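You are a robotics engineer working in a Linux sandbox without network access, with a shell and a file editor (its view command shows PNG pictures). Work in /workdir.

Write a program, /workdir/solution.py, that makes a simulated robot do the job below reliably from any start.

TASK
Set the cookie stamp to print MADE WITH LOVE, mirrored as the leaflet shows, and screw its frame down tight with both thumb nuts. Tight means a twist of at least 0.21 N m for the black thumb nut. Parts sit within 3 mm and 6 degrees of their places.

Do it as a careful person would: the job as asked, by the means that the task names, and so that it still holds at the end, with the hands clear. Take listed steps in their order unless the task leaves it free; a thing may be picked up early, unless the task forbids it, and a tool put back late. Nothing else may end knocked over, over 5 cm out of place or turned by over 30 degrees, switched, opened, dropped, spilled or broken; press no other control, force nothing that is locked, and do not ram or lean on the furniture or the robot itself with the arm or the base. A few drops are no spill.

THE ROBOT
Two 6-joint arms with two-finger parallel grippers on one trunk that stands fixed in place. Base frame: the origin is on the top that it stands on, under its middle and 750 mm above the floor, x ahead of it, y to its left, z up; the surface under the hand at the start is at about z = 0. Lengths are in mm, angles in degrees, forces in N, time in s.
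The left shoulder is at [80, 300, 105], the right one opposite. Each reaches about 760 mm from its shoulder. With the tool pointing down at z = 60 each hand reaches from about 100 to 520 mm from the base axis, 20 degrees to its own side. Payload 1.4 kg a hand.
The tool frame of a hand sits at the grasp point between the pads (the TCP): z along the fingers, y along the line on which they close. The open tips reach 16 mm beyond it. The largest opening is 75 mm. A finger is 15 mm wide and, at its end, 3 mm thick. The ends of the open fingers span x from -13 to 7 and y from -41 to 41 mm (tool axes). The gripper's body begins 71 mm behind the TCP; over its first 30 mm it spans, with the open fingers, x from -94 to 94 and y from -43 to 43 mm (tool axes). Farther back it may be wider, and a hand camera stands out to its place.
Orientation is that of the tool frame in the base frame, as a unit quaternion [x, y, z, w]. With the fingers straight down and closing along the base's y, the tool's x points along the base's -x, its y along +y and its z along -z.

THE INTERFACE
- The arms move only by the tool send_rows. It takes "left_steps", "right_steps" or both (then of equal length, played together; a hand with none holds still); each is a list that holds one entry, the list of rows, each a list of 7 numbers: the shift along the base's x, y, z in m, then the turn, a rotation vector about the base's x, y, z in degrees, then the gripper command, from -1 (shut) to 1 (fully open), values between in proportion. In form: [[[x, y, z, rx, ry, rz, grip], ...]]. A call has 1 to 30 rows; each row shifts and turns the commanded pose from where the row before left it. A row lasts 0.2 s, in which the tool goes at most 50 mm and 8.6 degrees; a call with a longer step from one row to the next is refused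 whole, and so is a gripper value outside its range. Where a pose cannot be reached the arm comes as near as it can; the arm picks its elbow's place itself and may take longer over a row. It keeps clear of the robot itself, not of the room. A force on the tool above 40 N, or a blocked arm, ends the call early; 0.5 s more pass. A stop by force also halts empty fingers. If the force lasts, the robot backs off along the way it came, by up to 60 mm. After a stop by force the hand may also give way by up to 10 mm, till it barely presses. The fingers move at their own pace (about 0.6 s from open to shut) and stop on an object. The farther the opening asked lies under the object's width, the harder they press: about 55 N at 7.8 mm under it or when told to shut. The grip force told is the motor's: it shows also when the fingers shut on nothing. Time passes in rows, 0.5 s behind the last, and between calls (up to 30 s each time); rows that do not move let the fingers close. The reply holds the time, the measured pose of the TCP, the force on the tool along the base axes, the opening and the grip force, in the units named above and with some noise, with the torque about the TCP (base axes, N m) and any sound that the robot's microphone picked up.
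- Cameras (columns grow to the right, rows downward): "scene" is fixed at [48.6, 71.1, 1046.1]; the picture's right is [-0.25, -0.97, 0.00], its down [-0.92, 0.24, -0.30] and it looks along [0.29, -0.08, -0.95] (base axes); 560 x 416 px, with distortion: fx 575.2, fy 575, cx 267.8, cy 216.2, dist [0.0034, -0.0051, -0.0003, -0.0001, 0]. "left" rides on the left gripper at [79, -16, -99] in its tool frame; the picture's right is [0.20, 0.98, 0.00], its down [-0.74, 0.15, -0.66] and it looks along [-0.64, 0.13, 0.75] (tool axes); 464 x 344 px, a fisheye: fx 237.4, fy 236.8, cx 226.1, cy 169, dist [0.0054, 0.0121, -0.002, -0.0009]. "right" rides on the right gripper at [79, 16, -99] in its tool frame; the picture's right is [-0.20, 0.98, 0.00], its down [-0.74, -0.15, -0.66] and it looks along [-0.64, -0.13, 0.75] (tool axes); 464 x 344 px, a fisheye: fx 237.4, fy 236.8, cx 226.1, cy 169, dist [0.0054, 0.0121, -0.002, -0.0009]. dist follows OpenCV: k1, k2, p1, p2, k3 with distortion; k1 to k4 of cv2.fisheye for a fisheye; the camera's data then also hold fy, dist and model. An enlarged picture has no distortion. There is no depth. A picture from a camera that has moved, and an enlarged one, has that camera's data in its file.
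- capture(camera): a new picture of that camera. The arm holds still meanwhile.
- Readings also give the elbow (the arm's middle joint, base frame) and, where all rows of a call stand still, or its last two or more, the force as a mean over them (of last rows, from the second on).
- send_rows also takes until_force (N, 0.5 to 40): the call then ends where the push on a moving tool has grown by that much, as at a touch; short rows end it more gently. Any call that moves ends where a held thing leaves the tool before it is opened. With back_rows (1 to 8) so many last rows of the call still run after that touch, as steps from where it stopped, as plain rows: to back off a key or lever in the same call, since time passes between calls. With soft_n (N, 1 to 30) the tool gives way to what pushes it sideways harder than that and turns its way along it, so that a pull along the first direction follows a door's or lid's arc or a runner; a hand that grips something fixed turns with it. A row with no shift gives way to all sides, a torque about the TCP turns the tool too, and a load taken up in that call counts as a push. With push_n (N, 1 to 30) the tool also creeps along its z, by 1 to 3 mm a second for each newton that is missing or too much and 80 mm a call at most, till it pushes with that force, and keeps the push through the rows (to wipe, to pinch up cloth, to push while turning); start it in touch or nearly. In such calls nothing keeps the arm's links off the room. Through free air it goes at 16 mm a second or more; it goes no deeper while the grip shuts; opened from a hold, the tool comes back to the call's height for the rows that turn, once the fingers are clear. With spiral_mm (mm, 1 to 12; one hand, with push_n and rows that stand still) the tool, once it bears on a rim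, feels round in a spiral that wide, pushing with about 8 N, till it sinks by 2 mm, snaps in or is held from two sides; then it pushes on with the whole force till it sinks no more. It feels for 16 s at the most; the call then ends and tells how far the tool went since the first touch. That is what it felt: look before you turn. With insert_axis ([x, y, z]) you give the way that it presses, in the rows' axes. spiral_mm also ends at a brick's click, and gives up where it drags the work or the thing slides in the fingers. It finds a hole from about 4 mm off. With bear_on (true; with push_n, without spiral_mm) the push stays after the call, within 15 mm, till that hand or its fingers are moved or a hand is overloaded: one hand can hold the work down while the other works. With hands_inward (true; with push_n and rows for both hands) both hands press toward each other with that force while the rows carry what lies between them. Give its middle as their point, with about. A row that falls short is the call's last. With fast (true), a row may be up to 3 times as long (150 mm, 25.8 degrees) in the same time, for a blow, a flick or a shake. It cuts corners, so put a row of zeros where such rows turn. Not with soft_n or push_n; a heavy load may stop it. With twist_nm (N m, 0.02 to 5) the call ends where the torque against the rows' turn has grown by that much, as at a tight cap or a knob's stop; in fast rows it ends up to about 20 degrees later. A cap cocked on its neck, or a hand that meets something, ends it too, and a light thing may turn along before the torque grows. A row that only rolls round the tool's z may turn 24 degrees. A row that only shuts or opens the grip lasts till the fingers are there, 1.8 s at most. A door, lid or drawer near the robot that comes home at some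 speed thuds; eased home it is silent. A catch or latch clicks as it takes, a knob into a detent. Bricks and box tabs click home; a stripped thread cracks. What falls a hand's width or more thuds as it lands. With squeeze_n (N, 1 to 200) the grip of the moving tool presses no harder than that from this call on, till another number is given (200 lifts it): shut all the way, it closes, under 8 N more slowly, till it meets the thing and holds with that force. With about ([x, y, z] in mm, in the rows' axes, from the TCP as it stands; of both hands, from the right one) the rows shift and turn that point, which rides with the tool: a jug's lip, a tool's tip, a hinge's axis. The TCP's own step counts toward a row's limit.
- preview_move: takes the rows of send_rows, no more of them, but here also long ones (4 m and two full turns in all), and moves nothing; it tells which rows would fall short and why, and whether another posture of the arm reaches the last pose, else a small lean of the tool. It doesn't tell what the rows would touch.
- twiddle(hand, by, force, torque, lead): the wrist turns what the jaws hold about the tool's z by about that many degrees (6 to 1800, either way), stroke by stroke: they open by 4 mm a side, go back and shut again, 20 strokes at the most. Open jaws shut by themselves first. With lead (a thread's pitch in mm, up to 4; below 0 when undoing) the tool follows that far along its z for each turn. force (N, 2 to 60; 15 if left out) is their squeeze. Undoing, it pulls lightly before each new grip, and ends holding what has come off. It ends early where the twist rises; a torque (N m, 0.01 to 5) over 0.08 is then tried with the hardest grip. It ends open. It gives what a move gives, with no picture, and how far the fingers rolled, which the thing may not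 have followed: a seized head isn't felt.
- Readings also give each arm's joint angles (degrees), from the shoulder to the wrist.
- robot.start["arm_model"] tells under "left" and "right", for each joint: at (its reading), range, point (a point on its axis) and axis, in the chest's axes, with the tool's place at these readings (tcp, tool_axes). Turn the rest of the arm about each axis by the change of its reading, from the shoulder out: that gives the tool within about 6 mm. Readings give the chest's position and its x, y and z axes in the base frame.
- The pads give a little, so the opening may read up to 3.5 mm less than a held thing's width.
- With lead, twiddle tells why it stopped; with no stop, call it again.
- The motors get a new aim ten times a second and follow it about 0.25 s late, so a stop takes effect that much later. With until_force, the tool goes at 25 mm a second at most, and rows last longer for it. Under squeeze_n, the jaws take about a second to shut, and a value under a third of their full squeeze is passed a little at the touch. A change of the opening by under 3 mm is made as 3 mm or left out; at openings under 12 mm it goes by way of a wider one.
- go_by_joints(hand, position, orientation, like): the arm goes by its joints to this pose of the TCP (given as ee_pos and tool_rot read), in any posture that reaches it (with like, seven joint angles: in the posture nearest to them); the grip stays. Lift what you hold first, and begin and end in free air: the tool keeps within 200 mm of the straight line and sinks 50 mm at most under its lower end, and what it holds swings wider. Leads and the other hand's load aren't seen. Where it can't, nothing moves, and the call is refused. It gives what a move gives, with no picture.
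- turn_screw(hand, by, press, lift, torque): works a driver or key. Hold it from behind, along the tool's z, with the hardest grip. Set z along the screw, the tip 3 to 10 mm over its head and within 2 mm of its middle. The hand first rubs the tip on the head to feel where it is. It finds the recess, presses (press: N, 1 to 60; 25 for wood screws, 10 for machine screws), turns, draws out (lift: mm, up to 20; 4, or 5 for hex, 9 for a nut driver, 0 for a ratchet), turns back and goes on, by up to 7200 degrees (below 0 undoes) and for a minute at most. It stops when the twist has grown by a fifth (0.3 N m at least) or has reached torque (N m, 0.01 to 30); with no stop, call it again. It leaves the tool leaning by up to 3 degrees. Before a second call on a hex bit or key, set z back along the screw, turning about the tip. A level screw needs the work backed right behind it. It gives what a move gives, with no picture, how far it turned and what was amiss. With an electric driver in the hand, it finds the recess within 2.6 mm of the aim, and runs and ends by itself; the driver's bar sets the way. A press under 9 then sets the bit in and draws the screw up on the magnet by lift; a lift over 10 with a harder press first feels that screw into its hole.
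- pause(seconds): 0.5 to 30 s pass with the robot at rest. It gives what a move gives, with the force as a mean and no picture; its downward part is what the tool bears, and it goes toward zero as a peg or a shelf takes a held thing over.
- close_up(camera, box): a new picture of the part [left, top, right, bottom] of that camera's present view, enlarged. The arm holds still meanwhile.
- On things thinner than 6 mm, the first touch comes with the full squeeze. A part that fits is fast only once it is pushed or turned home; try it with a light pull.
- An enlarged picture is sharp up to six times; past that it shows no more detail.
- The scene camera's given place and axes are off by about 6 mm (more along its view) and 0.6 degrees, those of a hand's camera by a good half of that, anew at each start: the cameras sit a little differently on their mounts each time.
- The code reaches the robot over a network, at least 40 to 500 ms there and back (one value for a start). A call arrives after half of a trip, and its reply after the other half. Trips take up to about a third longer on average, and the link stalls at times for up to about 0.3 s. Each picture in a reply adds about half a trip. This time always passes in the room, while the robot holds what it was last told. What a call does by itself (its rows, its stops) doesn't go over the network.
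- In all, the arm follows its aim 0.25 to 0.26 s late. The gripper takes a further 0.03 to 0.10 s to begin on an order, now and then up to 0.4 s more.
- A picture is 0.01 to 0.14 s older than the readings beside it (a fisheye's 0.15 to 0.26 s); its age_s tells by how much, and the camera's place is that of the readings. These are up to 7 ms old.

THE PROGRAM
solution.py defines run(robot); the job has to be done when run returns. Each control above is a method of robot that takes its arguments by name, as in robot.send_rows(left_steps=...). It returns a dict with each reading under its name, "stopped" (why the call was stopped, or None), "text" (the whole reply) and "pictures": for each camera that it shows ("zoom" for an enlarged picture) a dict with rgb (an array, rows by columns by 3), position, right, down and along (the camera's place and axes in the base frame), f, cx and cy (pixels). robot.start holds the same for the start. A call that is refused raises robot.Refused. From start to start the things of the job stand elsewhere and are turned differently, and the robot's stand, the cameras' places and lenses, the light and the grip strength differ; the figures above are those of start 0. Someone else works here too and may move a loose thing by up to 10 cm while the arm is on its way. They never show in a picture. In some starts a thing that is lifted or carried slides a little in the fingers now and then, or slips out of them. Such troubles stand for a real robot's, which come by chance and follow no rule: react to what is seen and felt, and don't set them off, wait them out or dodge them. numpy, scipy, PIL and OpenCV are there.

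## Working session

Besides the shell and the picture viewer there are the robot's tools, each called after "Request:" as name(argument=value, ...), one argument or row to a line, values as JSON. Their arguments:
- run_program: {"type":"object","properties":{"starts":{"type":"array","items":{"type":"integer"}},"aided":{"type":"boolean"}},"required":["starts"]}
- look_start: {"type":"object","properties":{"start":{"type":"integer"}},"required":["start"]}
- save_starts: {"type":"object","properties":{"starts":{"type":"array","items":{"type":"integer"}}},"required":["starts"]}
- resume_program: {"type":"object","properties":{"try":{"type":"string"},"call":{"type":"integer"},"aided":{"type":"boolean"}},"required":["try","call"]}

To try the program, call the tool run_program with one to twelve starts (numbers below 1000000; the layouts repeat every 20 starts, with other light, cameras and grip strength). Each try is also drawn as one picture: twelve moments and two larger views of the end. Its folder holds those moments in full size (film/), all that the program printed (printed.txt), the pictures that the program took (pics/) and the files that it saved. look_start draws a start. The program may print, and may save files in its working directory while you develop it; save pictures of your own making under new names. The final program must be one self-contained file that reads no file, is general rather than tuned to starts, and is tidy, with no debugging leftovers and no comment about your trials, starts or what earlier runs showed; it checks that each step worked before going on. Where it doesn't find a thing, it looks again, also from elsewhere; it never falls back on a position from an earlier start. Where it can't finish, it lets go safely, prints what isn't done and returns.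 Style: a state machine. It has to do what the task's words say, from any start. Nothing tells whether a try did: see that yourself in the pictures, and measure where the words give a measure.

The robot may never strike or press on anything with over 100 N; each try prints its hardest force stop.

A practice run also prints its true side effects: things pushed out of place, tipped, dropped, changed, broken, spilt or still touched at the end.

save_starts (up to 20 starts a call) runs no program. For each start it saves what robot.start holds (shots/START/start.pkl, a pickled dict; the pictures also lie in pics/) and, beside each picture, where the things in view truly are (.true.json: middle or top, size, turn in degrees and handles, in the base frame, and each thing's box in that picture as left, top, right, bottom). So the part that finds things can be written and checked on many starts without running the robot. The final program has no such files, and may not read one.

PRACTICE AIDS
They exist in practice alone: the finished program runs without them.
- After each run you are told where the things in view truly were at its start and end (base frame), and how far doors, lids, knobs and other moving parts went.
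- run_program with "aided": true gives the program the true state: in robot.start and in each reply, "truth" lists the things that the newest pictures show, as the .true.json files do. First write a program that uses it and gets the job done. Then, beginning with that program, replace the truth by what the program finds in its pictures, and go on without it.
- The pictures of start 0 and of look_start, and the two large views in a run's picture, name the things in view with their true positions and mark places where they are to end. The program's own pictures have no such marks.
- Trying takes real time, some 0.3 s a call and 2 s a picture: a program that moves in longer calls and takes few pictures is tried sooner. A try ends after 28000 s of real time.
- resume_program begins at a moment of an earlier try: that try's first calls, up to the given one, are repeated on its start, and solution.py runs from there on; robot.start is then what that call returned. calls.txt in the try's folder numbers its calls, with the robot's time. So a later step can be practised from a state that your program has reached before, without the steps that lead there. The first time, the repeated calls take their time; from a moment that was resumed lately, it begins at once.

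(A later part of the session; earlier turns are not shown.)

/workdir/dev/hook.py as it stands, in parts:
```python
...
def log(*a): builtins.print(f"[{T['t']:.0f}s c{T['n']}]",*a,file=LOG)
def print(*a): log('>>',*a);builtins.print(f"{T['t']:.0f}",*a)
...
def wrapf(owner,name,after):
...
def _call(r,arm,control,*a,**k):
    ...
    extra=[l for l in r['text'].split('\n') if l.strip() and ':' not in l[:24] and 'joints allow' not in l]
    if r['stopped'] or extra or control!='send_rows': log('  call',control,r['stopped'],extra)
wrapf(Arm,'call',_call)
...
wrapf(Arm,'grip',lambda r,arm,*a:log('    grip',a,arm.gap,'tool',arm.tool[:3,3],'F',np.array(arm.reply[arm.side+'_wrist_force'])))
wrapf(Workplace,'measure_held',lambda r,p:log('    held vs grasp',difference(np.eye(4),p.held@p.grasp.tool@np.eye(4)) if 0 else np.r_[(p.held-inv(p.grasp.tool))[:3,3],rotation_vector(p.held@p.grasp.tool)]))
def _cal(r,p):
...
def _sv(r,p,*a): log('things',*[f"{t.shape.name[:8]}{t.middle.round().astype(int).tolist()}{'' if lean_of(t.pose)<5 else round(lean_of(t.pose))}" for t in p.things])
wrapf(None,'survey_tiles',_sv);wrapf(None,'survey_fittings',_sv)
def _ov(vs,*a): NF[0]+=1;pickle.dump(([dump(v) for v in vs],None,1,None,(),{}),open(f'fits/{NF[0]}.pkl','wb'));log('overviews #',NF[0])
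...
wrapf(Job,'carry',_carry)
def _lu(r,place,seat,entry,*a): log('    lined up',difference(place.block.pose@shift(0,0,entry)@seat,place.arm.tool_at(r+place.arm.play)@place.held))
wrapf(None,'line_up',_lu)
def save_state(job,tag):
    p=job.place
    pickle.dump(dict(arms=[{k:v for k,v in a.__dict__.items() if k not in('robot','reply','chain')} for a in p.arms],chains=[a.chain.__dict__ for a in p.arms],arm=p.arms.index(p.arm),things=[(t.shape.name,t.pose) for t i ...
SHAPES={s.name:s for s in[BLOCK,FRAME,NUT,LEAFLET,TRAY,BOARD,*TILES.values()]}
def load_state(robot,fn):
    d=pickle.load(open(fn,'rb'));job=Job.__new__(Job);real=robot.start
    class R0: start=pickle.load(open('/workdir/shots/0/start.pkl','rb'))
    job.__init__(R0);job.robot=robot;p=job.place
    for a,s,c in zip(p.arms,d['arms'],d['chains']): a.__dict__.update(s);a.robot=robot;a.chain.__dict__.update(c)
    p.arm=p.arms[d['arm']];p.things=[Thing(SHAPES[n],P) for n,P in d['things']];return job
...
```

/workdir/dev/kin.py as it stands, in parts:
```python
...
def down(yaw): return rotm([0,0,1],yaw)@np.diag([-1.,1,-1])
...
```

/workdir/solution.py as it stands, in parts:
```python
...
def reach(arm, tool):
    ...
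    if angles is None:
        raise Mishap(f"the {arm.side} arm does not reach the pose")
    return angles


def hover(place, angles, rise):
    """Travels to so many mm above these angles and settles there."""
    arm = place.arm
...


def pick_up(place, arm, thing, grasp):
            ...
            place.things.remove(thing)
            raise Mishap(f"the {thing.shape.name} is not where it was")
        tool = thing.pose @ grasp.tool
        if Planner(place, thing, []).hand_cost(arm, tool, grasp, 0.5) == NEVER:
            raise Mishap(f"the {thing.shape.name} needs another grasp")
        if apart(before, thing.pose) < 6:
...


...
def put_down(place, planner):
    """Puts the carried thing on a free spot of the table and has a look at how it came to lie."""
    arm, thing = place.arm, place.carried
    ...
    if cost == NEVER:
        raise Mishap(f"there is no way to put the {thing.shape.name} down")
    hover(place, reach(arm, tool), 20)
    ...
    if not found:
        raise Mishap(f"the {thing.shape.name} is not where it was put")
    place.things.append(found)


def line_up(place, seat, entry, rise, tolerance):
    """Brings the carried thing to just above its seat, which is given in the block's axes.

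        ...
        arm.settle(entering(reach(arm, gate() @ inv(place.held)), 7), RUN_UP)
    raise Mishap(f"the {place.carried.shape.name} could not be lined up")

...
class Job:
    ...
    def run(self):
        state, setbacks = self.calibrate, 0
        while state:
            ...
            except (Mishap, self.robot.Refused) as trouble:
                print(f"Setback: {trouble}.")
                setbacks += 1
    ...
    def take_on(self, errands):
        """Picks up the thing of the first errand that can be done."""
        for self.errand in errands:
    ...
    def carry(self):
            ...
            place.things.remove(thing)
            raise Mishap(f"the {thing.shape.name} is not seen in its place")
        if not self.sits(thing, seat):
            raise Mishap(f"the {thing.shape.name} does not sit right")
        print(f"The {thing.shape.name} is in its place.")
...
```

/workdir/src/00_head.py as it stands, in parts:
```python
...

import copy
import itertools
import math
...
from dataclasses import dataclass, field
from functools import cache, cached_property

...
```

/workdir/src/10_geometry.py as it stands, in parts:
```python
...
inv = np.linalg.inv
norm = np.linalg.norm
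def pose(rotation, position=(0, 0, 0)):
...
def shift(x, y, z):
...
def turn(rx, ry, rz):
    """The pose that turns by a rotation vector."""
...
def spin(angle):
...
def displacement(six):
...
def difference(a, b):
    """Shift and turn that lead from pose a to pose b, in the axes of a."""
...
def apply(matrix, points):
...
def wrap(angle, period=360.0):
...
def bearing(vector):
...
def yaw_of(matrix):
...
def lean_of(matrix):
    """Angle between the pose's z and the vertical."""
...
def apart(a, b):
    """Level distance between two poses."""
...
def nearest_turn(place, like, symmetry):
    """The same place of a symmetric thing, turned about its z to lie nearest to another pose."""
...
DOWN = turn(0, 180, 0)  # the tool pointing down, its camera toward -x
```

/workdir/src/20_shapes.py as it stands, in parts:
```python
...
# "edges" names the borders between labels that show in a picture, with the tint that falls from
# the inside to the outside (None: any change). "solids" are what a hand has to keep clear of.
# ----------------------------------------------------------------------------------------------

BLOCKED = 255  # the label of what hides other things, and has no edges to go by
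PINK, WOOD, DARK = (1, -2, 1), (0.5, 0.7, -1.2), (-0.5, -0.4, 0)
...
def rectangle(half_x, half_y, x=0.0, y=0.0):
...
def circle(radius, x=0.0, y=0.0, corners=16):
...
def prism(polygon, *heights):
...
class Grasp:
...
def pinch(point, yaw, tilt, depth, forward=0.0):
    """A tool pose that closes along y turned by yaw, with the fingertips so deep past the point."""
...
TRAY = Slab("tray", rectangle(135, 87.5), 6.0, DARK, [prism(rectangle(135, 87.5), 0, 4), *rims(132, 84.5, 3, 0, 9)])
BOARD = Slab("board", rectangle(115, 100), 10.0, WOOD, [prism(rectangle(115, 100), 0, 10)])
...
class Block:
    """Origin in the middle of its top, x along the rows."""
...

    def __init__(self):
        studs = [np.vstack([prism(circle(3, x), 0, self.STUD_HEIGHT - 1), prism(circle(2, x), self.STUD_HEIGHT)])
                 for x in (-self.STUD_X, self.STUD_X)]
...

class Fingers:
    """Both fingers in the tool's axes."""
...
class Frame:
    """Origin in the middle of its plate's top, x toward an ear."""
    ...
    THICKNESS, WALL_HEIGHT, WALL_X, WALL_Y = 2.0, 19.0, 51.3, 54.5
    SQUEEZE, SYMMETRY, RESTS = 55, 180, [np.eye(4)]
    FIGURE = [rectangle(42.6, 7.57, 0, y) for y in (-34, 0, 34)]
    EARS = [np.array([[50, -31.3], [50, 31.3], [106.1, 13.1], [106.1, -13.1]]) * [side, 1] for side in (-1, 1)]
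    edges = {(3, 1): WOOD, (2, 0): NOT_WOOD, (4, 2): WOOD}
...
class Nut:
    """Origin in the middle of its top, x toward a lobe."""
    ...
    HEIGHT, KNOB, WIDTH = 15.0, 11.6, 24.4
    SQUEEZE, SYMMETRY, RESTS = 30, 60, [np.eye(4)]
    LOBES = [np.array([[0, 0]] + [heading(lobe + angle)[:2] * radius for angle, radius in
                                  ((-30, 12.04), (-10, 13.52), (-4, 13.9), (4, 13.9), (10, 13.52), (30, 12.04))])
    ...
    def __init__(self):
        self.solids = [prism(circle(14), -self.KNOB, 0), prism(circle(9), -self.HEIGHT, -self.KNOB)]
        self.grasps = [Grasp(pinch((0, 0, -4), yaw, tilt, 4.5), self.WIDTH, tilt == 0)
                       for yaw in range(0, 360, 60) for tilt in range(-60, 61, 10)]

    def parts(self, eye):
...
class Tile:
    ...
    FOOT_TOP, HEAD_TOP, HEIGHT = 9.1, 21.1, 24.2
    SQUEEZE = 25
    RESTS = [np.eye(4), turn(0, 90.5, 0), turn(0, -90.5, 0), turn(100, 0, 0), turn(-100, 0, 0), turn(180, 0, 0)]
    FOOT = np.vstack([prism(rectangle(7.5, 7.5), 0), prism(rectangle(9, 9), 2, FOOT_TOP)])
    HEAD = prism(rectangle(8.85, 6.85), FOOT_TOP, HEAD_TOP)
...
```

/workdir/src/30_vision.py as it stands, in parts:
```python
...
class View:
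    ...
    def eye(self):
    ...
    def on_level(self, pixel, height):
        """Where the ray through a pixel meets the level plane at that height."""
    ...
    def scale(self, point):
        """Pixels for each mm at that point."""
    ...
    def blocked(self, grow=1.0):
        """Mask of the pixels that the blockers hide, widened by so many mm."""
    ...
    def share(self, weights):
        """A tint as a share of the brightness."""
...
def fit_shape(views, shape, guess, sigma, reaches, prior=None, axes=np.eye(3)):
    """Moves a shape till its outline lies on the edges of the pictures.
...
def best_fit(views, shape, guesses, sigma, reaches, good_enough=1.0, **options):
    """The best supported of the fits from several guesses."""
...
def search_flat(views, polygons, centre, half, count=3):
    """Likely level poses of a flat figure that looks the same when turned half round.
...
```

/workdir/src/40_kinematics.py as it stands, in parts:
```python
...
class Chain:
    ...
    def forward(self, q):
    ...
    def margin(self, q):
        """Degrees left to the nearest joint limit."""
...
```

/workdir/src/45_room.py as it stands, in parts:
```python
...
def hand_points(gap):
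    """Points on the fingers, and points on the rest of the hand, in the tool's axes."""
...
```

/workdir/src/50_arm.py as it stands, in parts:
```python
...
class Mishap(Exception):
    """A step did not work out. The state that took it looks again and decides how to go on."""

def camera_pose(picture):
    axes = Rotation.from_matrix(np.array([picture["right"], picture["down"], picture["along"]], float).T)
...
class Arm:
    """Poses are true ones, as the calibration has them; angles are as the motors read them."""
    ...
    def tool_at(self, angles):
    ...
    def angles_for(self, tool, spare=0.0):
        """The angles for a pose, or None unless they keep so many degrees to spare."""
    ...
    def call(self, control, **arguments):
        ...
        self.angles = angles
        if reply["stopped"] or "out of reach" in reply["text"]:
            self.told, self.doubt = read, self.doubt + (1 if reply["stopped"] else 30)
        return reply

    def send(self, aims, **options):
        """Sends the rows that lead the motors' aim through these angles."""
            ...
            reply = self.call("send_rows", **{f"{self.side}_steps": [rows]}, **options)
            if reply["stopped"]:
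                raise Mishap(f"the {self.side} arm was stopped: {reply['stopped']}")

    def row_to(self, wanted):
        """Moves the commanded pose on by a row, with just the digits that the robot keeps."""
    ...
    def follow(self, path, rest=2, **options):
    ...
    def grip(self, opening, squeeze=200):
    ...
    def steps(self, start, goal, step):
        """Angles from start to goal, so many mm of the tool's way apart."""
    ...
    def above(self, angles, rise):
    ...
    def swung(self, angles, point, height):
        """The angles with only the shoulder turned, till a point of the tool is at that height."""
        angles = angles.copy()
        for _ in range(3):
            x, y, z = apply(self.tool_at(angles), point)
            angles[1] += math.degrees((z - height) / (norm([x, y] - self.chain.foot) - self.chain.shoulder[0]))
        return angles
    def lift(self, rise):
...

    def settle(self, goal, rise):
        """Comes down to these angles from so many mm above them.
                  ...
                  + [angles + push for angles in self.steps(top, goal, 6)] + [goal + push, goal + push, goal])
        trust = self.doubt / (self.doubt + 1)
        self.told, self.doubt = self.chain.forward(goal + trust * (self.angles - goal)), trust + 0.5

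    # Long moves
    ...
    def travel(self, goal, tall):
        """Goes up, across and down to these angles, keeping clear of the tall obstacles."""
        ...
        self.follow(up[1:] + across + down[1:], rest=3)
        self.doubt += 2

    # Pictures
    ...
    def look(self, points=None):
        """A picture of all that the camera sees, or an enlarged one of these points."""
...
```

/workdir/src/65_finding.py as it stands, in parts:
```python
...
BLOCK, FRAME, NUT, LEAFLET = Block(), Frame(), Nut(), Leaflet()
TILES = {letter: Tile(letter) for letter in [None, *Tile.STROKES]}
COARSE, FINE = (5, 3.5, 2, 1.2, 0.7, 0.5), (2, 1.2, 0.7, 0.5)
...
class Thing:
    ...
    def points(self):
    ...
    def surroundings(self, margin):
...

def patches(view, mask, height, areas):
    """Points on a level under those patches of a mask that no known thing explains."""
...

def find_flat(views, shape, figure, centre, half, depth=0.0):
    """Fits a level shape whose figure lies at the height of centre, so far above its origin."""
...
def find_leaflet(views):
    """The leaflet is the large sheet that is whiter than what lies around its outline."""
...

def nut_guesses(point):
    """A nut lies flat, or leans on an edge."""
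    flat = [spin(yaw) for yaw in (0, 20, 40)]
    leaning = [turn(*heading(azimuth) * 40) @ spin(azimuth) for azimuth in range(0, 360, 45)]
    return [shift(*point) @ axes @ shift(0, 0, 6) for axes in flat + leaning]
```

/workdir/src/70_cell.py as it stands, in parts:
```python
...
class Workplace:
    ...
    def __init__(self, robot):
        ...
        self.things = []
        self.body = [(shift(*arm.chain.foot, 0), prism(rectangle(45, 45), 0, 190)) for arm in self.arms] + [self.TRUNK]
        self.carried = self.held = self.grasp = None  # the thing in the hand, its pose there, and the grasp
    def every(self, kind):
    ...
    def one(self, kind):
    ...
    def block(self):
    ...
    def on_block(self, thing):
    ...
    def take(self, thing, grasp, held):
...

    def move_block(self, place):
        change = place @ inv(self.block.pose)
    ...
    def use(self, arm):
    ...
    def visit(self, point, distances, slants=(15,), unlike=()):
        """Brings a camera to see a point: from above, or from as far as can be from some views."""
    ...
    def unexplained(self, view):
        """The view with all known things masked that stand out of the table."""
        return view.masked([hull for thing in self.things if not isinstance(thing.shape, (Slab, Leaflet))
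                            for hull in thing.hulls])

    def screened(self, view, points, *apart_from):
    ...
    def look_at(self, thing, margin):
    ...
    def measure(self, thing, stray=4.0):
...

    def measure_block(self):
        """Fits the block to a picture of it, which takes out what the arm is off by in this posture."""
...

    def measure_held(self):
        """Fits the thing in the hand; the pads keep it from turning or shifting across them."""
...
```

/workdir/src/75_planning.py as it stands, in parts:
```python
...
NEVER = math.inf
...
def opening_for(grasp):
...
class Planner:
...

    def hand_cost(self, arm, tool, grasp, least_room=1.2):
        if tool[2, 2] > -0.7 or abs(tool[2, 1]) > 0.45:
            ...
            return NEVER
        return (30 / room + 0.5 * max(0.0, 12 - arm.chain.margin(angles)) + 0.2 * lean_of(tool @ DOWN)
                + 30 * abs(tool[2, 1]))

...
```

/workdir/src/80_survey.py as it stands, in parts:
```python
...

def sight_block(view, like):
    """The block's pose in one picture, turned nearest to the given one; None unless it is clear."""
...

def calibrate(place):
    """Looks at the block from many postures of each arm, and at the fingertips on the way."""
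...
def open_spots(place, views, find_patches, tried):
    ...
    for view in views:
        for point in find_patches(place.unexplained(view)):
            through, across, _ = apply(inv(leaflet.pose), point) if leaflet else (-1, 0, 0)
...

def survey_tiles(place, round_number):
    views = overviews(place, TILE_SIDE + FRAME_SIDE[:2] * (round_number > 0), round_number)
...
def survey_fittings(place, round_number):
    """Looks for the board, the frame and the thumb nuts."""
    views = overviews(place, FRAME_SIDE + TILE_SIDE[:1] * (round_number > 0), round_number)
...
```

```bash
cd /workdir
python - <<'EOF'
p='src/20_shapes.py';s=open(p).read()
old=s[s.index("    def __init__(self):\n        studs ="):s.index("class Fingers:")]
new='''    def __init__(self, load=()):
        studs = [np.vstack([prism(circle(3, x), 0, self.STUD_HEIGHT - 1), prism(circle(2, x), self.STUD_HEIGHT)])
                 for x in (-self.STUD_X, self.STUD_X)]
        self.solids, self.load = [prism(self.OUTLINE, -self.HEIGHT, 0), *studs], load

    def parts(self, eye):
        return ([(self.solids[0], 1), (prism(self.OUTLINE, 0), 2)]
                + [(prism(pocket, 0), 3) for pocket in self.FIGURE[:-1]] + [(stud, 4) for stud in self.solids[1:]]
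                + [(hull, BLOCKED) for hull in self.load])


'''
s=s.replace(old,new)
s=s.replace('''    SQUEEZE, SYMMETRY, RESTS = 30, 60, [np.eye(4)]
''','''    SQUEEZE, SYMMETRY = 30, 60
    RESTS = [np.eye(4), *(turn(0, 90, 0) @ spin(lobe) for lobe in range(0, 360, 30)), turn(180, 0, 0)]
''')
s=s.replace('''        self.grasps = [Grasp(pinch((0, 0, -4), yaw, tilt, 4.5), self.WIDTH, tilt == 0)
                       for yaw in range(0, 360, 60) for tilt in range(-60, 61, 10)]
''','''        self.grasps = [Grasp(pinch((0, 0, -4 - 2 * (abs(tilt) > 60)), yaw, tilt, 4.5), 28 if yaw % 60 else self.WIDTH,
                             yaw % 60 == 0 and abs(tilt) <= 10)
                       for yaw in range(0, 360, 30) for tilt in range(-180, 180, 10) if yaw % 60 == 0 or abs(tilt) > 40]
''')
open(p,'w').write(s)

p='src/50_arm.py';s=open(p).read()
s=s.replace('''        trust = self.doubt / (self.doubt + 1)
        self.told, self.doubt = self.chain.forward(goal + trust * (self.angles - goal)), trust + 0.5
''','''        miss = norm(difference(self.tool_at(goal), self.tool_at(self.angles))[:3])
        trust = self.doubt / (self.doubt + 1)
        plausible = min(1.0, 2.5 * math.sqrt(self.doubt + 1) / (miss + 0.01))
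        self.told, self.doubt = self.chain.forward(goal + trust * plausible * (self.angles - goal)), trust + 0.5
''')
s=s.replace('''        if reply["stopped"] or "out of reach" in reply["text"]:
            self.told, self.doubt = read, self.doubt + (1 if reply["stopped"] else 30)
''','''        if reply["stopped"] or "out of reach" in reply["text"] or "push_n" in arguments:
            self.told, self.doubt = read, 30.0
''')
s=s.replace('''            if reply["stopped"]:
                raise Mishap(f"the {self.side} arm was stopped: {reply['stopped']}")
''','''            if reply["stopped"]:
                kind = Twisted if "torque grew" in reply["stopped"] else Mishap
                raise kind(f"the {self.side} arm {reply['stopped'].split(';')[0]}")
''')
s=s.replace('''def camera_pose(picture):''','''class Twisted(Mishap):
    """A turning move ended at the torque that was asked for."""


def camera_pose(picture):''')
s=s.replace("        self.doubt += 2\n","        self.doubt = max(self.doubt, 3.0)\n")
open(p,'w').write(s)

p='src/65_finding.py';s=open(p).read()
old=s[s.index("def patches(view"):s.index("def find_flat(")]
new='''def patches(view, mask, areas, block):
    """Points on the table or the block, in those patches of a mask that no known thing explains."""
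    mask = cv2.morphologyEx((mask & ~view.blocked(4.0)).astype(np.uint8), cv2.MORPH_OPEN, np.ones((3, 3), np.uint8))
    _, _, stats, middles = cv2.connectedComponentsWithStats(mask)
    for size, middle in zip(stats[1:, cv2.CC_STAT_AREA], middles[1:]):
        point = view.on_level(middle, Block.HEIGHT + 12)
        if np.any(np.abs(apply(inv(block), point)[:2]) > Block.OUTLINE[2]):
            point = view.on_level(middle, 14)
        steep = view.eye[2] - point[2] > 0.45 * norm(view.eye - point)
        if steep and 100 < point[0] < 640 and abs(point[1]) < 620 and areas[0] < size / view.scale(point) ** 2 < areas[1]:
            yield point


def pink_patches(view, block, least=70):
    mask = cv2.morphologyEx((view.share(PINK) > 0.2).astype(np.uint8), cv2.MORPH_CLOSE, np.ones((3, 3), np.uint8))
    return patches(view, mask > 0, (least, 4000), block)


def black_patches(view, block):
    brightness = view.rgb.max(axis=2)
    pockets = [apply(block, prism(pocket, 0)) for pocket in Block.FIGURE[:-1]]
    return patches(view.masked(pockets), brightness < 0.5 * np.median(brightness[~view.blocked()]), (200, 2500), block)


'''
s=s.replace(old,new)
old=s[s.index("def nut_guesses"):]
new='''def nut_guesses(point):
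    """A nut lies flat or upside down, leans on an edge or stands on its rim."""
    flat = [spin(yaw) @ turn(flip, 0, 0) for flip in (0, 180) for yaw in (0, 20, 40)]
    leaning = [spin(azimuth) @ turn(0, 40, 0) for azimuth in range(0, 360, 45)]
    standing = [spin(azimuth) @ turn(0, 90, 0) @ spin(30) for azimuth in range(0, 360, 45)]
    return [shift(*point) @ axes @ shift(0, 0, 6) for axes in flat + leaning + standing]
'''
s=s.replace(old,new)
open(p,'w').write(s)

p='src/70_cell.py';s=open(p).read()
s=s.replace('''        return view.masked([hull for thing in self.things if not isinstance(thing.shape, (Slab, Leaflet))
                            for hull in thing.hulls])
''','''        return view.masked([hull for thing in self.things if not isinstance(thing.shape, (Slab, Leaflet, Block))
                            for hull in thing.hulls])
''')
s=s.replace('''        """The view with all known things masked that stand out of the table."""''','''        """The view with all known parts masked."""''')
old=s[s.index("    def measure_held(self):"):]
new='''    def measure_held(self, afresh=False):
        """Fits the thing in the hand; the pads keep it from turning or shifting across them."""
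        thing, tool = self.carried, self.arm.tool
        view, shape = self.look_at(thing, 10)
        fit = fit_shape([view], shape, tool @ self.held, [0.3] * 3 + [0.5] * 3, FINE)
        if afresh or fit.support < 0.72:
            slides = [np.eye(4), shift(0, 0, 4), shift(4, 0, 0), shift(-4, 0, 0), turn(0, 15, 0), turn(0, -15, 0)]
            free = best_fit([view], shape, [tool @ slide @ self.held for slide in slides], [3, 1, 2, 1.5, 6, 1.5],
                            COARSE[1:], 0.7, axes=tool[:3, :3])
            fit = free if afresh or free.support > fit.support + 0.08 else fit
        if fit.support < 0.45:
            raise Mishap(f"the {thing.shape.name} is not seen in the fingers")
        self.take(thing, self.grasp, inv(tool) @ fit.pose)
        thing.pose = fit.pose

    def check_room(self, point, radius):
        """Makes sure that no tile has come to lie unnoticed where the hand is about to go down."""
        view = self.unexplained(self.look(point + prism(rectangle(radius + 15, radius + 15), 0)))
        for patch in pink_patches(view, self.block.pose, 220):
            if norm((patch - point)[:2]) < radius and all(norm(patch - other) > 15 for other in self.doubted):
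                self.doubted.append(patch)
                raise Mishap("something lies where the table was free")
'''
s=s.replace(old,new)
s=s.replace('''        self.body =''','''        self.doubted = []  # points at which an unknown thing seemed to lie
        self.body =''')
s=s.replace('''    def move_block(self, place):''','''    def forget(self, thing):
        self.things = [other for other in self.things if other is not thing]

    def move_block(self, place):''')
open(p,'w').write(s)

p='src/75_planning.py';s=open(p).read()
s=s.replace('''        return (30 / room + 0.5 * max(0.0, 12 - arm.chain.margin(angles)) + 0.2 * lean_of(tool @ DOWN)
                + 30 * abs(tool[2, 1]))''','''        stretched = max(0.0, 12 - arm.chain.margin(angles)) + 2 * max(0.0, 38 - angles[2])
        return 30 / room + 0.5 * stretched + 0.2 * lean_of(tool @ DOWN) + 30 * abs(tool[2, 1])''')
s=s.replace("def hand_cost(self, arm, tool, grasp, least_room=1.2):","def hand_cost(self, arm, tool, grasp, least_room=1.2):")
open(p,'w').write(s)

p='src/80_survey.py';s=open(p).read()
old=s[s.index("def sight_block"):s.index("def calibrate(place)")]
new='''def sight_block(view, like, shape=BLOCK):
    """The block's pose in one picture, turned nearest to the given one; None unless it is clear."""
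    along = [like @ shift(x, 0, 0) for x in (0, -21.5, 21.5)]
    fit = best_fit([view], shape, along, [20, 20, 20, 5, 5, 5], (8, 5, 3, 1.5, 0.8, 0.5), 0.88)
    if fit.support < 0.88:
        found = [nearest_turn(guess, like, 180) for guess in search_flat([view], Block.FIGURE, like[:3, 3], 260)]
        guesses = [fit.pose @ shift(x, 0, 0) for x in (0, -21.5, 21.5)] + found
        fit = best_fit([view], shape, guesses, [20, 20, 20, 5, 5, 5], (8, 5, 3, 1.5, 0.8, 0.5), 0.88)
    return nearest_turn(fit.pose, like, 180) if fit.support > 0.8 and fit.count > 120 else None


def find_block(place, like):
    load = [apply(inv(like), hull) for thing in place.things if place.on_block(thing) for hull in thing.hulls]
    for round_number, spot in itertools.product(range(3), [like[:2, 3], (330, 60), (330, -180)]):
        view, = overviews(place, [spot], round_number)
        found = sight_block(view.masked(place.carried.hulls if place.carried else []), like, Block(load))
        if found is not None:
            return shift(*found[:2, 3], Block.HEIGHT) @ spin(yaw_of(found))
    raise Mishap("the block is not found")


'''
s=s.replace(old,new)
s=s.replace("find_patches(place.unexplained(view)):","find_patches(place.unexplained(view), place.block.pose):")
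old=s[s.index("def survey_tiles"):]
new='''def find_tiles(place, views):
    examine_all(place, views, pink_patches, examine_tile)


def find_nuts(place, views):
    examine_all(place, views, black_patches, examine_nut, lambda: len(place.every(NUT)) == 2)


def find_frame(place, views, centre):
    for guess in search_flat([place.unexplained(view) for view in views], Frame.FIGURE, np.r_[centre, 12.0], 330):
        if place.one(FRAME) or guess[0, 3] > 560:
            continue
        place.visit(guess[:3, 3], (200, 240, 280))
        view = place.unexplained(place.look(Thing(FRAME, guess).surroundings(20)))
        guesses = [guess] + [other for height in (12, 38)
                             for other in search_flat([view], Frame.FIGURE, np.r_[guess[:2, 3], height], 110, 2)]
        fit = best_fit([view], FRAME, guesses, [15, 15, 10, 5, 5, 5], (6, 4, 2, 1, 0.6), 0.85)
        if fit.support > 0.68:
            note_flat(place, fit, FRAME)


def survey_tiles(place, round_number):
    """Looks for the tray, the leaflet and the tiles."""
    views = overviews(place, TILE_SIDE + FRAME_SIDE[:2] * (round_number > 0), round_number)
    masked = [place.unexplained(view).masked(place.block.hulls) for view in views]
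    note_flat(place, find_flat(masked, TRAY, [TRAY.outline], (360, 240, TRAY.height), 330, TRAY.height), TRAY)
    tray = [hull for thing in place.every(TRAY) for hull in thing.hulls]
    note_flat(place, find_leaflet([view.masked(tray) for view in masked]), LEAFLET)
    find_tiles(place, views)


def survey_fittings(place, round_number):
    """Looks for the board, the frame and the thumb nuts."""
    views = overviews(place, FRAME_SIDE + TILE_SIDE[:2] * (round_number > 0), round_number)
    masked = [place.unexplained(view).masked(place.block.hulls) for view in views]
    note_flat(place, find_flat(masked, BOARD, [BOARD.outline], (370, -330, BOARD.height), 300, BOARD.height), BOARD)
    find_frame(place, views if round_number else masked, (370, -260))
    find_nuts(place, views)


def inspect_block(place, things):
    """Measures things on the block from above, and forgets those that aren't seen from any side."""
    views = []
    while things and len(views) < 3:
        place.visit(place.block.pose[:3, 3], (200, 240), slants=(15, 30), unlike=views)
        place.measure_block()
        views.append(place.look())
        things = [thing for thing in things if not place.measure(thing, 1.5)]
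    for thing in things:
        place.forget(thing)
'''
s=s.replace(old,new)
open(p,'w').write(s)
EOF
cat > src/85_handling.py <<'EOF'


# ----------------------------------------------------------------------------------------------
# Picking up, putting down and setting in
# ----------------------------------------------------------------------------------------------

RUN_UP = 15.0  # mm from which the hand comes down to a pose that it has to hit well


def reach(arm, tool):
    angles = arm.angles_for(tool, -0.5)
    if angles is None:
        raise Mishap(f"the {arm.side} arm does not reach the pose")
    return angles


def hover(place, angles, rise):
    """Travels to so many mm above these angles and settles there."""
    arm = place.arm
    goal = arm.above(angles, rise)
    arm.travel(arm.above(goal, RUN_UP), place.tall)
    arm.settle(goal, RUN_UP)


def close_in(place, thing, stance):
    """Brings the open fingers around a thing, to the tool pose that stance gives for it.

    Returns the height from which they came down.
    """
    arm = place.arm
    rise = thing.points[:, 2].max() + 12 - apply(stance(), hand_points(arm.opening)[0])[:, 2].min()
    for _ in range(3):
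        before = thing.pose
        hover(place, reach(arm, stance()), rise)
        if place.on_block(thing):
            place.measure_block()
        if not place.measure(thing):
            place.forget(thing)
            raise Mishap(f"the {thing.shape.name} is not where it was")
        if apart(before, thing.pose) < 6:
            break
    if not place.on_block(thing):
        place.measure_neighbours(thing, before)
        place.check_room(stance()[:3, 3], 40)
    if Planner(place, thing, []).hand_cost(arm, stance(), Grasp(None, arm.opening - 2 * JAW_ROOM, False), 0.5) == NEVER:
        raise Replan(f"the {thing.shape.name} needs another grasp")
    for attempt in range(5):
        arm.settle(reach(arm, stance()), rise)
        if norm(difference(arm.tool, stance())[:3]) < 1.6 + 0.4 * attempt:
            return rise
    raise Mishap(f"the fingers do not get around the {thing.shape.name}")


def pick_up(place, arm, thing, grasp):
    place.use(arm).opening = opening_for(grasp)
    rise = close_in(place, thing, lambda: thing.pose @ grasp.tool)
    arm.grip(0, thing.shape.SQUEEZE)
    if not 0.6 * grasp.width < arm.gap < grasp.width + 4:
        gap = arm.gap
        arm.grip(opening_for(grasp))
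        raise Mishap(f"the fingers closed to {gap} mm on the {thing.shape.name}")
    slip = difference(thing.pose @ grasp.tool, arm.tool) * [1, 0, 1, 0, 1, 0]
    place.take(thing, grasp, inv(grasp.tool @ displacement(slip)))
    arm.lift(rise + 8)
    place.measure_held(afresh=True)


def let_go(place, rise):
    arm = place.arm
    place.carried.pose = arm.tool @ place.held
    arm.grip(max(opening_for(place.grasp), round(arm.gap + 2 * JAW_ROOM)))
    place.take(None, None, None)
    arm.lift(rise)


def put_down(place, planner):
    """Puts the carried thing on a free spot of the table and has a look at how it came to lie."""
    arm, thing = place.arm, place.carried
    cost, tool, after = planner.put_down(arm, place.grasp, place.held)
    if cost == NEVER:
        raise Mishap(f"there is no way to put the {thing.shape.name} down")
    hover(place, reach(arm, tool), 26)
    place.check_room(after[:3, 3], 35)
    arm.settle(reach(arm, shift(0, 0, 4) @ tool), 22)
    arm.touch_down(place.held[:3, 3], (tool @ place.held)[2, 3] - 3)
    let_go(place, 28)
    thing.pose = after
    if lean_of(planner.start) < 30 and place.measure(thing):
        return
    place.forget(thing)
    examine = {Tile: examine_tile, Nut: examine_nut}.get(type(thing.shape))
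    found = examine and examine(place, thing.middle)
    if not found:
        raise Mishap(f"the {thing.shape.name} is not where it was put")
    place.things.append(found)


def line_up(place, seat, entry, rise):
    """Brings the carried thing over its seat, which is given in the block's axes.

    It enters so many mm above the seat. Only the shoulder has to turn from here to there, so the
    other joints, which can't make small moves, stay as they are.
    """
    arm = place.arm

    def gate():
        return place.block.pose @ shift(0, 0, entry) @ seat

    def entering(angles, height=0.0):
        return arm.swung(angles, place.held[:3, 3], gate()[2, 3] + height)

    hover(place, reach(arm, gate() @ inv(place.held)), rise)
    for attempt in range(8):
        place.measure_held(afresh=attempt == 0)
        place.measure_block()
        landing = arm.tool_at(entering(arm.angles + arm.play)) @ place.held
        probes = np.vstack(place.carried.shape.solids)
        miss = norm((apply(landing, probes) - apply(gate(), probes))[:, :2], axis=1).max()
        if attempt > 0 and miss < 0.85 + 0.15 * attempt:
            return
        arm.settle(entering(reach(arm, gate() @ inv(place.held)), 7), RUN_UP)
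    raise Mishap(f"the {place.carried.shape.name} could not be lined up")


def set_in(place, seat):
    """Lowers the carried thing into its seat, and lets go only once it has sunk in."""
    arm, thing = place.arm, place.carried
    entry, rise, inside, home = thing.shape.WAY_IN
    for _ in range(4):
        line_up(place, seat, entry, rise)
        floor = (place.block.pose @ seat)[2, 3]
        if arm.touch_down(place.held[:3, 3], floor + inside - 5) < floor + inside:
            break
    else:
        raise Mishap(f"the {thing.shape.name} does not go in")
    if home < inside - 6:
        arm.follow(arm.steps(arm.angles, reach(arm, place.block.pose @ seat @ inv(place.held)), 2))
    let_go(place, 26)
    thing.pose = place.block.pose @ shift(0, 0, home) @ seat
    place.measure_block()
    if not place.measure(thing, 2.0):
        place.forget(thing)
        raise Mishap(f"the {thing.shape.name} is not seen in its place")


# ----------------------------------------------------------------------------------------------
# Screwing a thumb nut down, stroke by stroke
# ----------------------------------------------------------------------------------------------


class Screwing:
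    OPENING = 40
    SNUG, TIGHT = 0.15, 0.36  # N m beyond the joints' friction; 0.21 is asked for

    def __init__(self, place, nut):
        self.place, self.nut = place, nut
        _, self.arm, self.tilt, self.first, self.last = min(self.ranges(), key=lambda choice: choice[0], default=[None] * 5)
        if not self.arm:
            raise Mishap("no hand has room to turn the thumb nut")

    @property
    def height(self):
        """Of the nut's hub above the frame."""
        return apply(inv(self.place.block.pose), self.nut.pose[:3, 3])[2] - Frame.THICKNESS - Nut.HEIGHT

    def tool(self, yaw, tilt, sunk=0.0):
        return shift(*self.nut.pose[:3, 3]) @ pinch((0, 0, -4 - sunk), yaw, tilt, 4.5)

    def ranges(self):
        """Cost, arm, tilt, first and last yaw of each range through which a hand can turn the nut."""
        planner, wide = Planner(self.place, self.nut, []), Grasp(None, self.OPENING - 2 * JAW_ROOM, False)
        for arm, tilt in itertools.product(self.place.arms, (0, -10, -20, 10)):
            costs = [max(planner.hand_cost(arm, self.tool(-yaw, tilt, sunk), wide, 3) for sunk in (0, self.height))
                     for yaw in range(0, 360, 10)]
            for start, span in itertools.product(range(36), (60, 120, 180)):
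                stretch = np.take(costs, range(start, start + span // 10 + 2), mode="wrap")
                if stretch.max() < NEVER:
                    yield stretch.mean() + 4000 / span, arm, tilt, -10 * start - 5, -10 * start - 5 - span

    def start_yaw(self):
        """The first yaw in the range at which the fingers meet two hollows of the knob."""
        return self.first + wrap(yaw_of(self.nut.pose) - self.first + 25, 60) - 25

    def stance(self):
        return self.tool(self.start_yaw(), self.tilt)

    def turn_nut(self, by, step, squeeze, **options):
        """Grips the nut, turns it and opens again. Tells whether the torque asked for came up."""
        arm = self.arm
        axis = apply(inv(arm.tool), self.nut.pose[:3, 3]) * [1, 0, 1]
        arm.grip(0, squeeze)
        if abs(arm.gap - Nut.WIDTH) > 4:
            raise Mishap("the fingers missed the thumb nut")
        start, centre, reached = arm.tool, apply(arm.tool, axis), False
        try:
            arm.follow([reach(arm, shift(*centre - [0, 0, 2]) @ spin(-angle) @ shift(*-centre) @ start)
                        for angle in np.linspace(0, by, math.ceil(by / step) + 1)[1:]], rest=1, **options)
        except Twisted:
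            reached = True
        turned = wrap(yaw_of(start) - yaw_of(arm.tool) - 90) + 90
        self.nut.pose = self.nut.pose @ spin(-turned)
        arm.ease()
        arm.grip(self.OPENING)
        return reached, turned

    def go_back(self, yaw):
        """Takes the open fingers from this yaw back around the nut, and looks at it."""
        arm, place, goal = self.arm, self.place, self.start_yaw()
        arm.follow([reach(arm, self.tool(angle, self.tilt))
                    for angle in np.linspace(yaw, goal, math.ceil(abs(goal - yaw) / 7.5) + 2)[1:]], rest=1)
        place.measure_block()
        if not place.measure(self.nut, 2.0) or norm(difference(arm.tool, self.stance())[:3]) > 4:
            close_in(place, self.nut, self.stance)

    def run(self):
        self.place.use(self.arm).opening = self.OPENING
        close_in(self.place, self.nut, self.stance)
        snug, push, turns = False, 8, 0.0
        for _ in range(70):
            yaw = self.start_yaw()
            if snug and yaw - self.last > 36:
                tight, turned = self.turn_nut(36, 1.3, 200, twist_nm=self.TIGHT, push_n=push)
                if tight:
                    self.arm.lift(26)
                    return
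                push = min(20, push + 6)
            else:
                reached, turned = self.turn_nut(yaw - self.last, 7.5, 8, twist_nm=self.SNUG)
                snug = reached and self.height < 2.5
            self.go_back(yaw - turned)
            turns += turned / 360
            if turns > 16 or (turns > 5 and self.height > 5):
                break
        raise Mishap("the thumb nut does not get tight")
EOF
cat > src/90_job.py <<'EOF'


# ----------------------------------------------------------------------------------------------
# The job as a state machine: each state is a method that returns the next one
# ----------------------------------------------------------------------------------------------

# As the leaflet shows it from above: mirrored, top row first, and an M upside down for the W.
PRINT = "EDAM" "HTIW" "EVOL"
TILE_SEATS = [(letter.replace("W", "M"), shift(x, y, -Block.POCKET_DEPTH) @ spin(180 * (letter == "W")))
              for letter, (x, y) in zip(PRINT, Block.POCKETS)]
FRAME_SEAT = shift(0, 0, Frame.THICKNESS)
NUT_SEATS = [shift(x, 0, Frame.THICKNESS + Nut.HEIGHT) for x in (-Block.STUD_X, Block.STUD_X)]


class Job:
    MOST_SETBACKS, MOST_SURVEYS, MOST_ERRANDS = 40, 8, 90

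    def __init__(self, robot):
        self.robot, self.place = robot, Workplace(robot)
        self.errand = None  # the thing to move, and the seats in the block's axes that would do for it
        self.tight = set()  # the thumb nuts that are screwed down
        self.proofread_done = False
        self.counts = Counter()

    def run(self):
        state = self.calibrate
        while state:
            try:
                state = state()
            except (Mishap, self.robot.Refused) as trouble:
                print(f"Setback: {trouble}.")
                self.counts["setbacks"] += 1
                if self.counts["setbacks"] > self.MOST_SETBACKS:
                    state = self.finish
                else:
                    state = self.choose if isinstance(trouble, Replan) else self.recover

    # What is done so far

    def sits(self, thing, seat, above=0.0):
        """Whether a thing is in that seat, or straight above it by at most so many mm."""
        target = nearest_turn(self.place.block.pose @ seat, thing.pose, thing.shape.SYMMETRY)
        error = difference(target, thing.pose)
        error[2] -= np.clip(error[2], 0, above)
        askew = norm(error[3:5]) / 1.5 if thing.shape is NUT else norm(error[3:])
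        return thing is not self.place.carried and norm(error[:3]) < 3.2 and askew < 6

    def seated_tiles(self):
        return {index: tile for index, (letter, seat) in enumerate(TILE_SEATS)
                for tile in self.place.every(TILES[letter]) if self.sits(tile, seat)}

    def frame_seated(self):
        return any(self.sits(frame, FRAME_SEAT) for frame in self.place.every(FRAME))

    def started_nuts(self):
        return {index: nut for index, seat in enumerate(NUT_SEATS)
                for nut in self.place.every(NUT) if self.sits(nut, seat, above=8)}

    def left_to_do(self):
        if not self.place.block:
            return ["the whole job"]
        seated = self.seated_tiles()
        nuts = sum(nut in self.tight for nut in self.started_nuts().values())
        return ([f"tile {letter} in row {index // 4 + 1}" for index, letter in enumerate(PRINT) if index not in seated]
                + ["the frame"] * (not self.frame_seated()) + ["a thumb nut"] * (2 - nuts))

    # States that lead through the job

    def calibrate(self):
        calibrate(self.place)
        return self.survey

    def survey(self):
        survey_tiles(self.place, 0)
        survey_fittings(self.place, 0)
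        return self.choose

    def choose(self):
        if self.counts["errands"] > self.MOST_ERRANDS:
            return self.finish
        if len(self.seated_tiles()) < len(TILE_SEATS):
            self.proofread_done = False
            return self.choose_tile
        if not self.proofread_done:
            return self.proofread
        if not self.frame_seated():
            return self.choose_frame
        if any(nut not in self.tight for nut in self.started_nuts().values()):
            return self.screw
        return self.choose_nut if len(self.started_nuts()) < len(NUT_SEATS) else self.check

    def choose_tile(self):
        """Takes on a tile of the first row that isn't full, or one that has to be turned or moved first."""
        place, seated = self.place, self.seated_tiles()
        loose = [tile for tile in place.every(Tile) if tile not in seated.values()]
        row = min(index // 4 for index in range(len(TILE_SEATS)) if index not in seated)
        wanted = [TILE_SEATS[index] for index in range(4 * row, 4 * row + 4) if index not in seated]
        errands = [(tile, [seat @ spin(yaw) for yaw in range(0, 360, tile.shape.SYMMETRY)])
                   for letter, seat in wanted for tile in loose if tile.shape.letter == letter]
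        in_the_way = [tile for tile in loose if tile.shape.letter in set(PRINT)
                      and any(0 < apart(tile.pose, other.pose) < 45 for other, _ in errands)]
        errands += [(tile, []) for tile in loose if tile.shape.letter is None or place.on_block(tile)]
        errands.sort(key=lambda errand: not place.on_block(errand[0]))
        return self.take_on(errands + [(tile, []) for tile in in_the_way]) or self.search_tiles

    def proofread(self):
        if not self.frame_seated():
            inspect_block(self.place, list(self.seated_tiles().values()))
        self.proofread_done = True
        return self.choose

    def choose_frame(self):
        errands = [(frame, [FRAME_SEAT, FRAME_SEAT @ spin(180)]) for frame in self.place.every(FRAME)]
        return self.take_on(errands) or self.search_fittings

    def choose_nut(self):
        started = self.started_nuts()
        seats = [seat @ spin(yaw) for index, seat in enumerate(NUT_SEATS) if index not in started
                 for yaw in range(0, 360, 30)]
        errands = [(nut, seats) for nut in self.place.every(NUT) if nut not in started.values()]
        return self.take_on(errands) or self.search_fittings

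    def planner(self):
        thing, seats = self.errand
        return Planner(self.place, thing, [self.place.block.pose @ seat for seat in seats])

    def take_on(self, errands):
        """Picks up the thing of the first errand that can be done."""
        for self.errand in errands:
            cost, arm, grasp = self.planner().pick()
            if cost < NEVER:
                self.counts["errands"] += 1
                self.counts["fumbles"] = 0
                pick_up(self.place, arm, self.errand[0], grasp)
                return self.carry
        return None

    def carry(self):
        place, planner = self.place, self.planner()
        thing = place.carried
        cost, target = planner.insertion_at(place.arm, place.grasp, place.held)
        if cost == NEVER:
            return self.put_aside
        seat = inv(place.block.pose) @ target
        set_in(place, seat)
        if not self.sits(thing, seat, above=8 * (thing.shape is NUT)):
            raise Mishap(f"the {thing.shape.name} does not sit right")
        print(f"The {thing.shape.name} is on the block.")
        return self.choose

    def put_aside(self):
        put_down(self.place, self.planner())
        return self.choose

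    def screw(self):
        nut = next(nut for nut in self.started_nuts().values() if nut not in self.tight)
        Screwing(self.place, nut).run()
        self.tight.add(nut)
        print("The thumb nut is tight.")
        return self.choose

    def check(self):
        inspect_block(self.place, [*self.place.every(FRAME), *self.place.every(NUT)])
        return self.choose if self.left_to_do() else self.finish

    def finish(self):
        """Lets go of what is still held, takes the hands away and tells how far the job got."""
        for step in (self.put_aside, self.release, *(partial(self.place.park, arm) for arm in self.place.arms)):
            if self.place.carried or step != self.put_aside:
                with contextlib.suppress(Mishap, self.robot.Refused):
                    step()
        left = self.left_to_do()
        print(f"Not done: {', '.join(left)}." if left else "The stamp is set and screwed down.")

    # States that deal with setbacks

    def recover(self):
        place = self.place
        if not place.block:
            return self.calibrate
        if place.carried:
            place.arm.grip(0, place.carried.shape.SQUEEZE)
            if place.arm.gap > 1.2:
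                self.counts["fumbles"] += 1
                return self.refind_block if self.counts["fumbles"] < 2 else self.put_aside if self.counts["fumbles"] < 4 else self.release
            print(f"The {place.carried.shape.name} has slipped out of the fingers.")
            place.forget(place.carried)
            place.take(None, None, None)
        return self.release

    def release(self):
        """Opens the fingers; a thing that is still in them is first brought down to a free spot."""
        place = self.place
        if place.carried:
            set_down_blindly(place, self.planner())
        elif place.arm and place.arm.opening == 0:
            place.arm.grip(Screwing.OPENING)
        return self.look_again

    def refind_block(self):
        self.place.move_block(find_block(self.place, self.place.block.pose))
        return self.carry

    def look_again(self):
        """Looks for what has moved or fallen, where the hand is and on the block."""
        place = self.place
        spot = place.arm.tool[:2, 3]
        place.move_block(find_block(place, place.block.pose))
        views = overviews(place, [spot, place.block.pose[:2, 3]])
        find_frame(place, views, spot)
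        find_tiles(place, views)
        find_nuts(place, views)
        return self.choose

    def search_tiles(self):
        for tile in set(self.place.every(Tile)) - set(self.seated_tiles().values()):
            self.place.forget(tile)
        return self.search(survey_tiles)

    def search_fittings(self):
        for thing in self.place.every(FRAME) + self.place.every(NUT):
            if not self.place.on_block(thing):
                self.place.forget(thing)
        return self.search(survey_fittings)

    def search(self, survey):
        self.counts["surveys"] += 1
        if self.counts["surveys"] > self.MOST_SURVEYS:
            return self.finish
        survey(self.place, self.counts["surveys"])
        return self.choose


def run(robot):
    Job(robot).run()
EOF
python - <<'EOF'
p='src/00_head.py';s=open(p).read()
s=s.replace("import copy\n","import contextlib\nimport copy\n").replace("import cache, cached_property","import cache, cached_property, partial")
open(p,'w').write(s)
p='src/50_arm.py';s=open(p).read()
s=s.replace('''class Twisted(Mishap):''','''class Replan(Mishap):
    """All is well, but a closer look has shown that the plan won't do."""


class Twisted(Mishap):''')
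s=s.replace('''    def settle(self, goal, rise):''','''    def ease(self):
        """Takes the aim back to where the joints are, so that they press no more."""
        self.send([self.angles])

    def touch_down(self, point, height):
        """Swings a point of the tool down toward that height, and tells the height that it got to."""
        self.follow(self.steps(self.angles, self.swung(self.angles, point, height), 2.5))
        reached = apply(self.tool, point)[2]
        self.ease()
        return reached

    def settle(self, goal, rise):''')
open(p,'w').write(s)
p='src/20_shapes.py';s=open(p).read()
s=s.replace('''# the inside to the outside (None: any change). "solids" are what a hand has to keep clear of.
''','''# the inside to the outside (None: any change). "solids" are what a hand has to keep clear of.
# WAY_IN holds heights above a part's seat: where it enters, how far above that it hovers first,
# below which it is surely in, and where it comes to rest.
''')
s=s.replace('''    SQUEEZE, SYMMETRY, RESTS = 55, 180, [np.eye(4)]
''','''    SQUEEZE, SYMMETRY, RESTS = 55, 180, [np.eye(4)]
    WAY_IN = (15, 20, 10, 0)
''')
s=s.replace('''    SQUEEZE, SYMMETRY = 30, 60
''','''    SQUEEZE, SYMMETRY = 30, 60
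    WAY_IN = (13.5, 18, 10, 6)
''')
s=s.replace('''    SQUEEZE = 25
''','''    SQUEEZE = 25
    WAY_IN = (7.5, 24, 4.5, 0)
''')
open(p,'w').write(s)
p='src/70_cell.py';s=open(p).read()
s=s.replace('''    def measure_block(self):''','''    def measure_neighbours(self, thing, before):
        """Brings the tiles around a thing that was just measured into line with it."""
        step = thing.pose[:3, 3] - before[:3, 3]
        for other in self.every(Tile):
            if other is not thing and not self.on_block(other) and apart(other.pose, thing.pose) < 75:
                other.pose = shift(*step) @ other.pose
                if apart(other.pose, thing.pose) < 42:
                    self.measure(other, 2.0)

    def measure_block(self):''')
open(p,'w').write(s)
p='src/85_handling.py';s=open(p).read()
s=s.replace('''    for _ in range(3):
        before = thing.pose
        hover(place, reach(arm, stance()), rise)''','''    mapped = thing.pose
    for _ in range(3):
        before = thing.pose
        hover(place, reach(arm, stance()), rise)''')
s=s.replace("place.measure_neighbours(thing, before)","place.measure_neighbours(thing, mapped)")
s=s.replace('''def line_up(''','''def set_down_blindly(place, planner):
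    """Lets the carried thing go just above a free spot, however it may sit in the fingers."""
    arm, thing = place.arm, place.carried
    spot = planner.spots[0]
    yaws = bearing(spot[:2] - arm.chain.foot) + np.array([90, -90, 45, -45, 0])
    tools = [pinch(spot + [0, 0, 22], yaw, 0, 0) for yaw in yaws]
    hover(place, reach(arm, min(tools, key=lambda tool: planner.hand_cost(arm, tool, place.grasp))), 15)
    arm.touch_down([0, 0, Fingers.TIP], 8)
    let_go(place, 28)
    place.forget(thing)


def line_up(''')
open(p,'w').write(s)

p='dev/hook.py';s=open(p).read()
s=s.replace("wrapf(Workplace,'measure_held',lambda r,p:","wrapf(Workplace,'measure_held',lambda r,p,**k:")
old=s[s.index("def _lu("):s.index("def save_state")]
s=s.replace(old,'''def _lu(r,place,seat,entry,*a):
    arm=place.arm;G=place.block.pose@shift(0,0,entry)@seat
    log('    lined up',difference(G,arm.tool_at(arm.swung(arm.angles+arm.play,place.held[:3,3],G[2,3]))@place.held))
wrapf(None,'line_up',_lu)
wrapf(Arm,'touch_down',lambda r,arm,pt,h:log('    touch_down above aim %.1f'%(r-h)))
_ease=Arm.ease
def ease(arm): arm.FT=(arm.reply[arm.side+'_wrist_force'],arm.reply[arm.side+'_ft_torque']);_ease(arm)
Arm.ease=ease
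wrapf(Screwing,'turn_nut',lambda r,s,by,*a,**k:log('  STROKE %.0f of %.0f'%(r[1],by),r[0],'h %.1f'%s.height,k,*s.arm.FT,'block %.1f'%yaw_of(s.place.block.pose),s.place.block.pose[:2,3]))
wrapf(Screwing,'__init__',lambda r,s,*a:log('SCREW',s.arm.side,s.tilt,s.first,s.last))
''')
s=s.replace("if r['stopped'] or extra or control!='send_rows': log(","if r['stopped'] or extra or control!='send_rows': log(")
s=s.replace("wrapf(None,'survey_tiles',_sv);wrapf(None,'survey_fittings',_sv)","wrapf(None,'survey_fittings',_sv);wrapf(Job,'look_again',lambda r,j:_sv(r,j.place));wrapf(Job,'search_tiles',lambda r,j:_sv(r,j.place))")
open(p,'w').write(s)
EOF
cat dev/t_plan.py
```

```text
from lib import *
import glob
class FakeRobot:
    def __init__(s,k): s.start=pickle.load(open(f'/workdir/shots/{k}/start.pkl','rb'))
def truth_of(k):
    seen={}
    for f in glob.glob(f'/workdir/shots/{k}/pics/*.true.json'):
        for t in json.load(open(f))['things']: seen[tuple(t['centre'])]=t
    return list(seen.values())
def build(k):
    w=Workplace(FakeRobot(k))
    for t in truth_of(k):
        n=t['name'];c=np.array(t['centre']);z0=t['foot_top_z'][0]
        if 'block' in n: w.things.insert(0,Thing(BLOCK,nearest_turn(shift(*c[:2],28)@spin(t['yaw']),spin(-90),180)))
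        elif 'tile' in n:
            ax=spin(t['yaw'])@Tile.RESTS[{0:0,90:1,99:3}.get(t['tilt'],3)]
            w.things.append(Thing(TILES[n[7].upper()],resting(TILES[None],ax,[c[0],c[1],max(z0,0)])))
        elif 'frame' in n: w.things.append(Thing(FRAME,shift(*c[:2],12)@spin(t['yaw'])))
        elif 'nut' in n: w.things.append(Thing(NUT,shift(*c)@spin(t['yaw'])@turn(t['tilt'],0,0)@shift(0,0,7.5)))
    return w
if __name__=='__main__':
  for k in map(int,sys.argv[1:]) if sys.argv[1:] else range(20):
    w=build(k);B=w.block.pose;out=[];t0=time.time()
    def go(th,tg):
        log=''
        for it in range(4):
            p=Planner(w,th,tg);c,a,g=p.pick()
            if c==NEVER: return log+'X!!'
            ci,T=p.insertion_at(a,g,inv(g.tool))
            cd=p.direct(th.pose)[0]
            if ci<NEVER and cd==c: th.pose=T;return log+a.side[0].upper()+str(round(c))
            c2,tool,after=p.put_down(a,g,inv(g.tool));th.pose=after;log+=a.side[0]
        return log+'LOOP!!'
    done=[]
    for (x,y),l in zip(Block.POCKETS,'EDAMHTIWEVOL'):
        cand=[t for t in w.every(Tile) if t.shape.letter==l.replace('W','M') and t not in done]
        if not cand: out.append(l+'?');continue
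        th=cand[0];done.append(th)
        out.append(go(th,[B@shift(x,y,-9)@spin(a+180*(l=='W')) for a in range(0,360,th.shape.SYMMETRY)]))
    if w.one(FRAME): out.append('F:'+go(w.one(FRAME),[B@shift(0,0,2)@spin(a) for a in(0,180)]))
    for n,x in zip(w.every(NUT),(-92,92)): out.append('N:'+go(n,[B@shift(x,0,29)@spin(a) for a in range(0,360,15)]))
    print(k,' '.join(out),round(time.time()-t0,1),flush=True)
```

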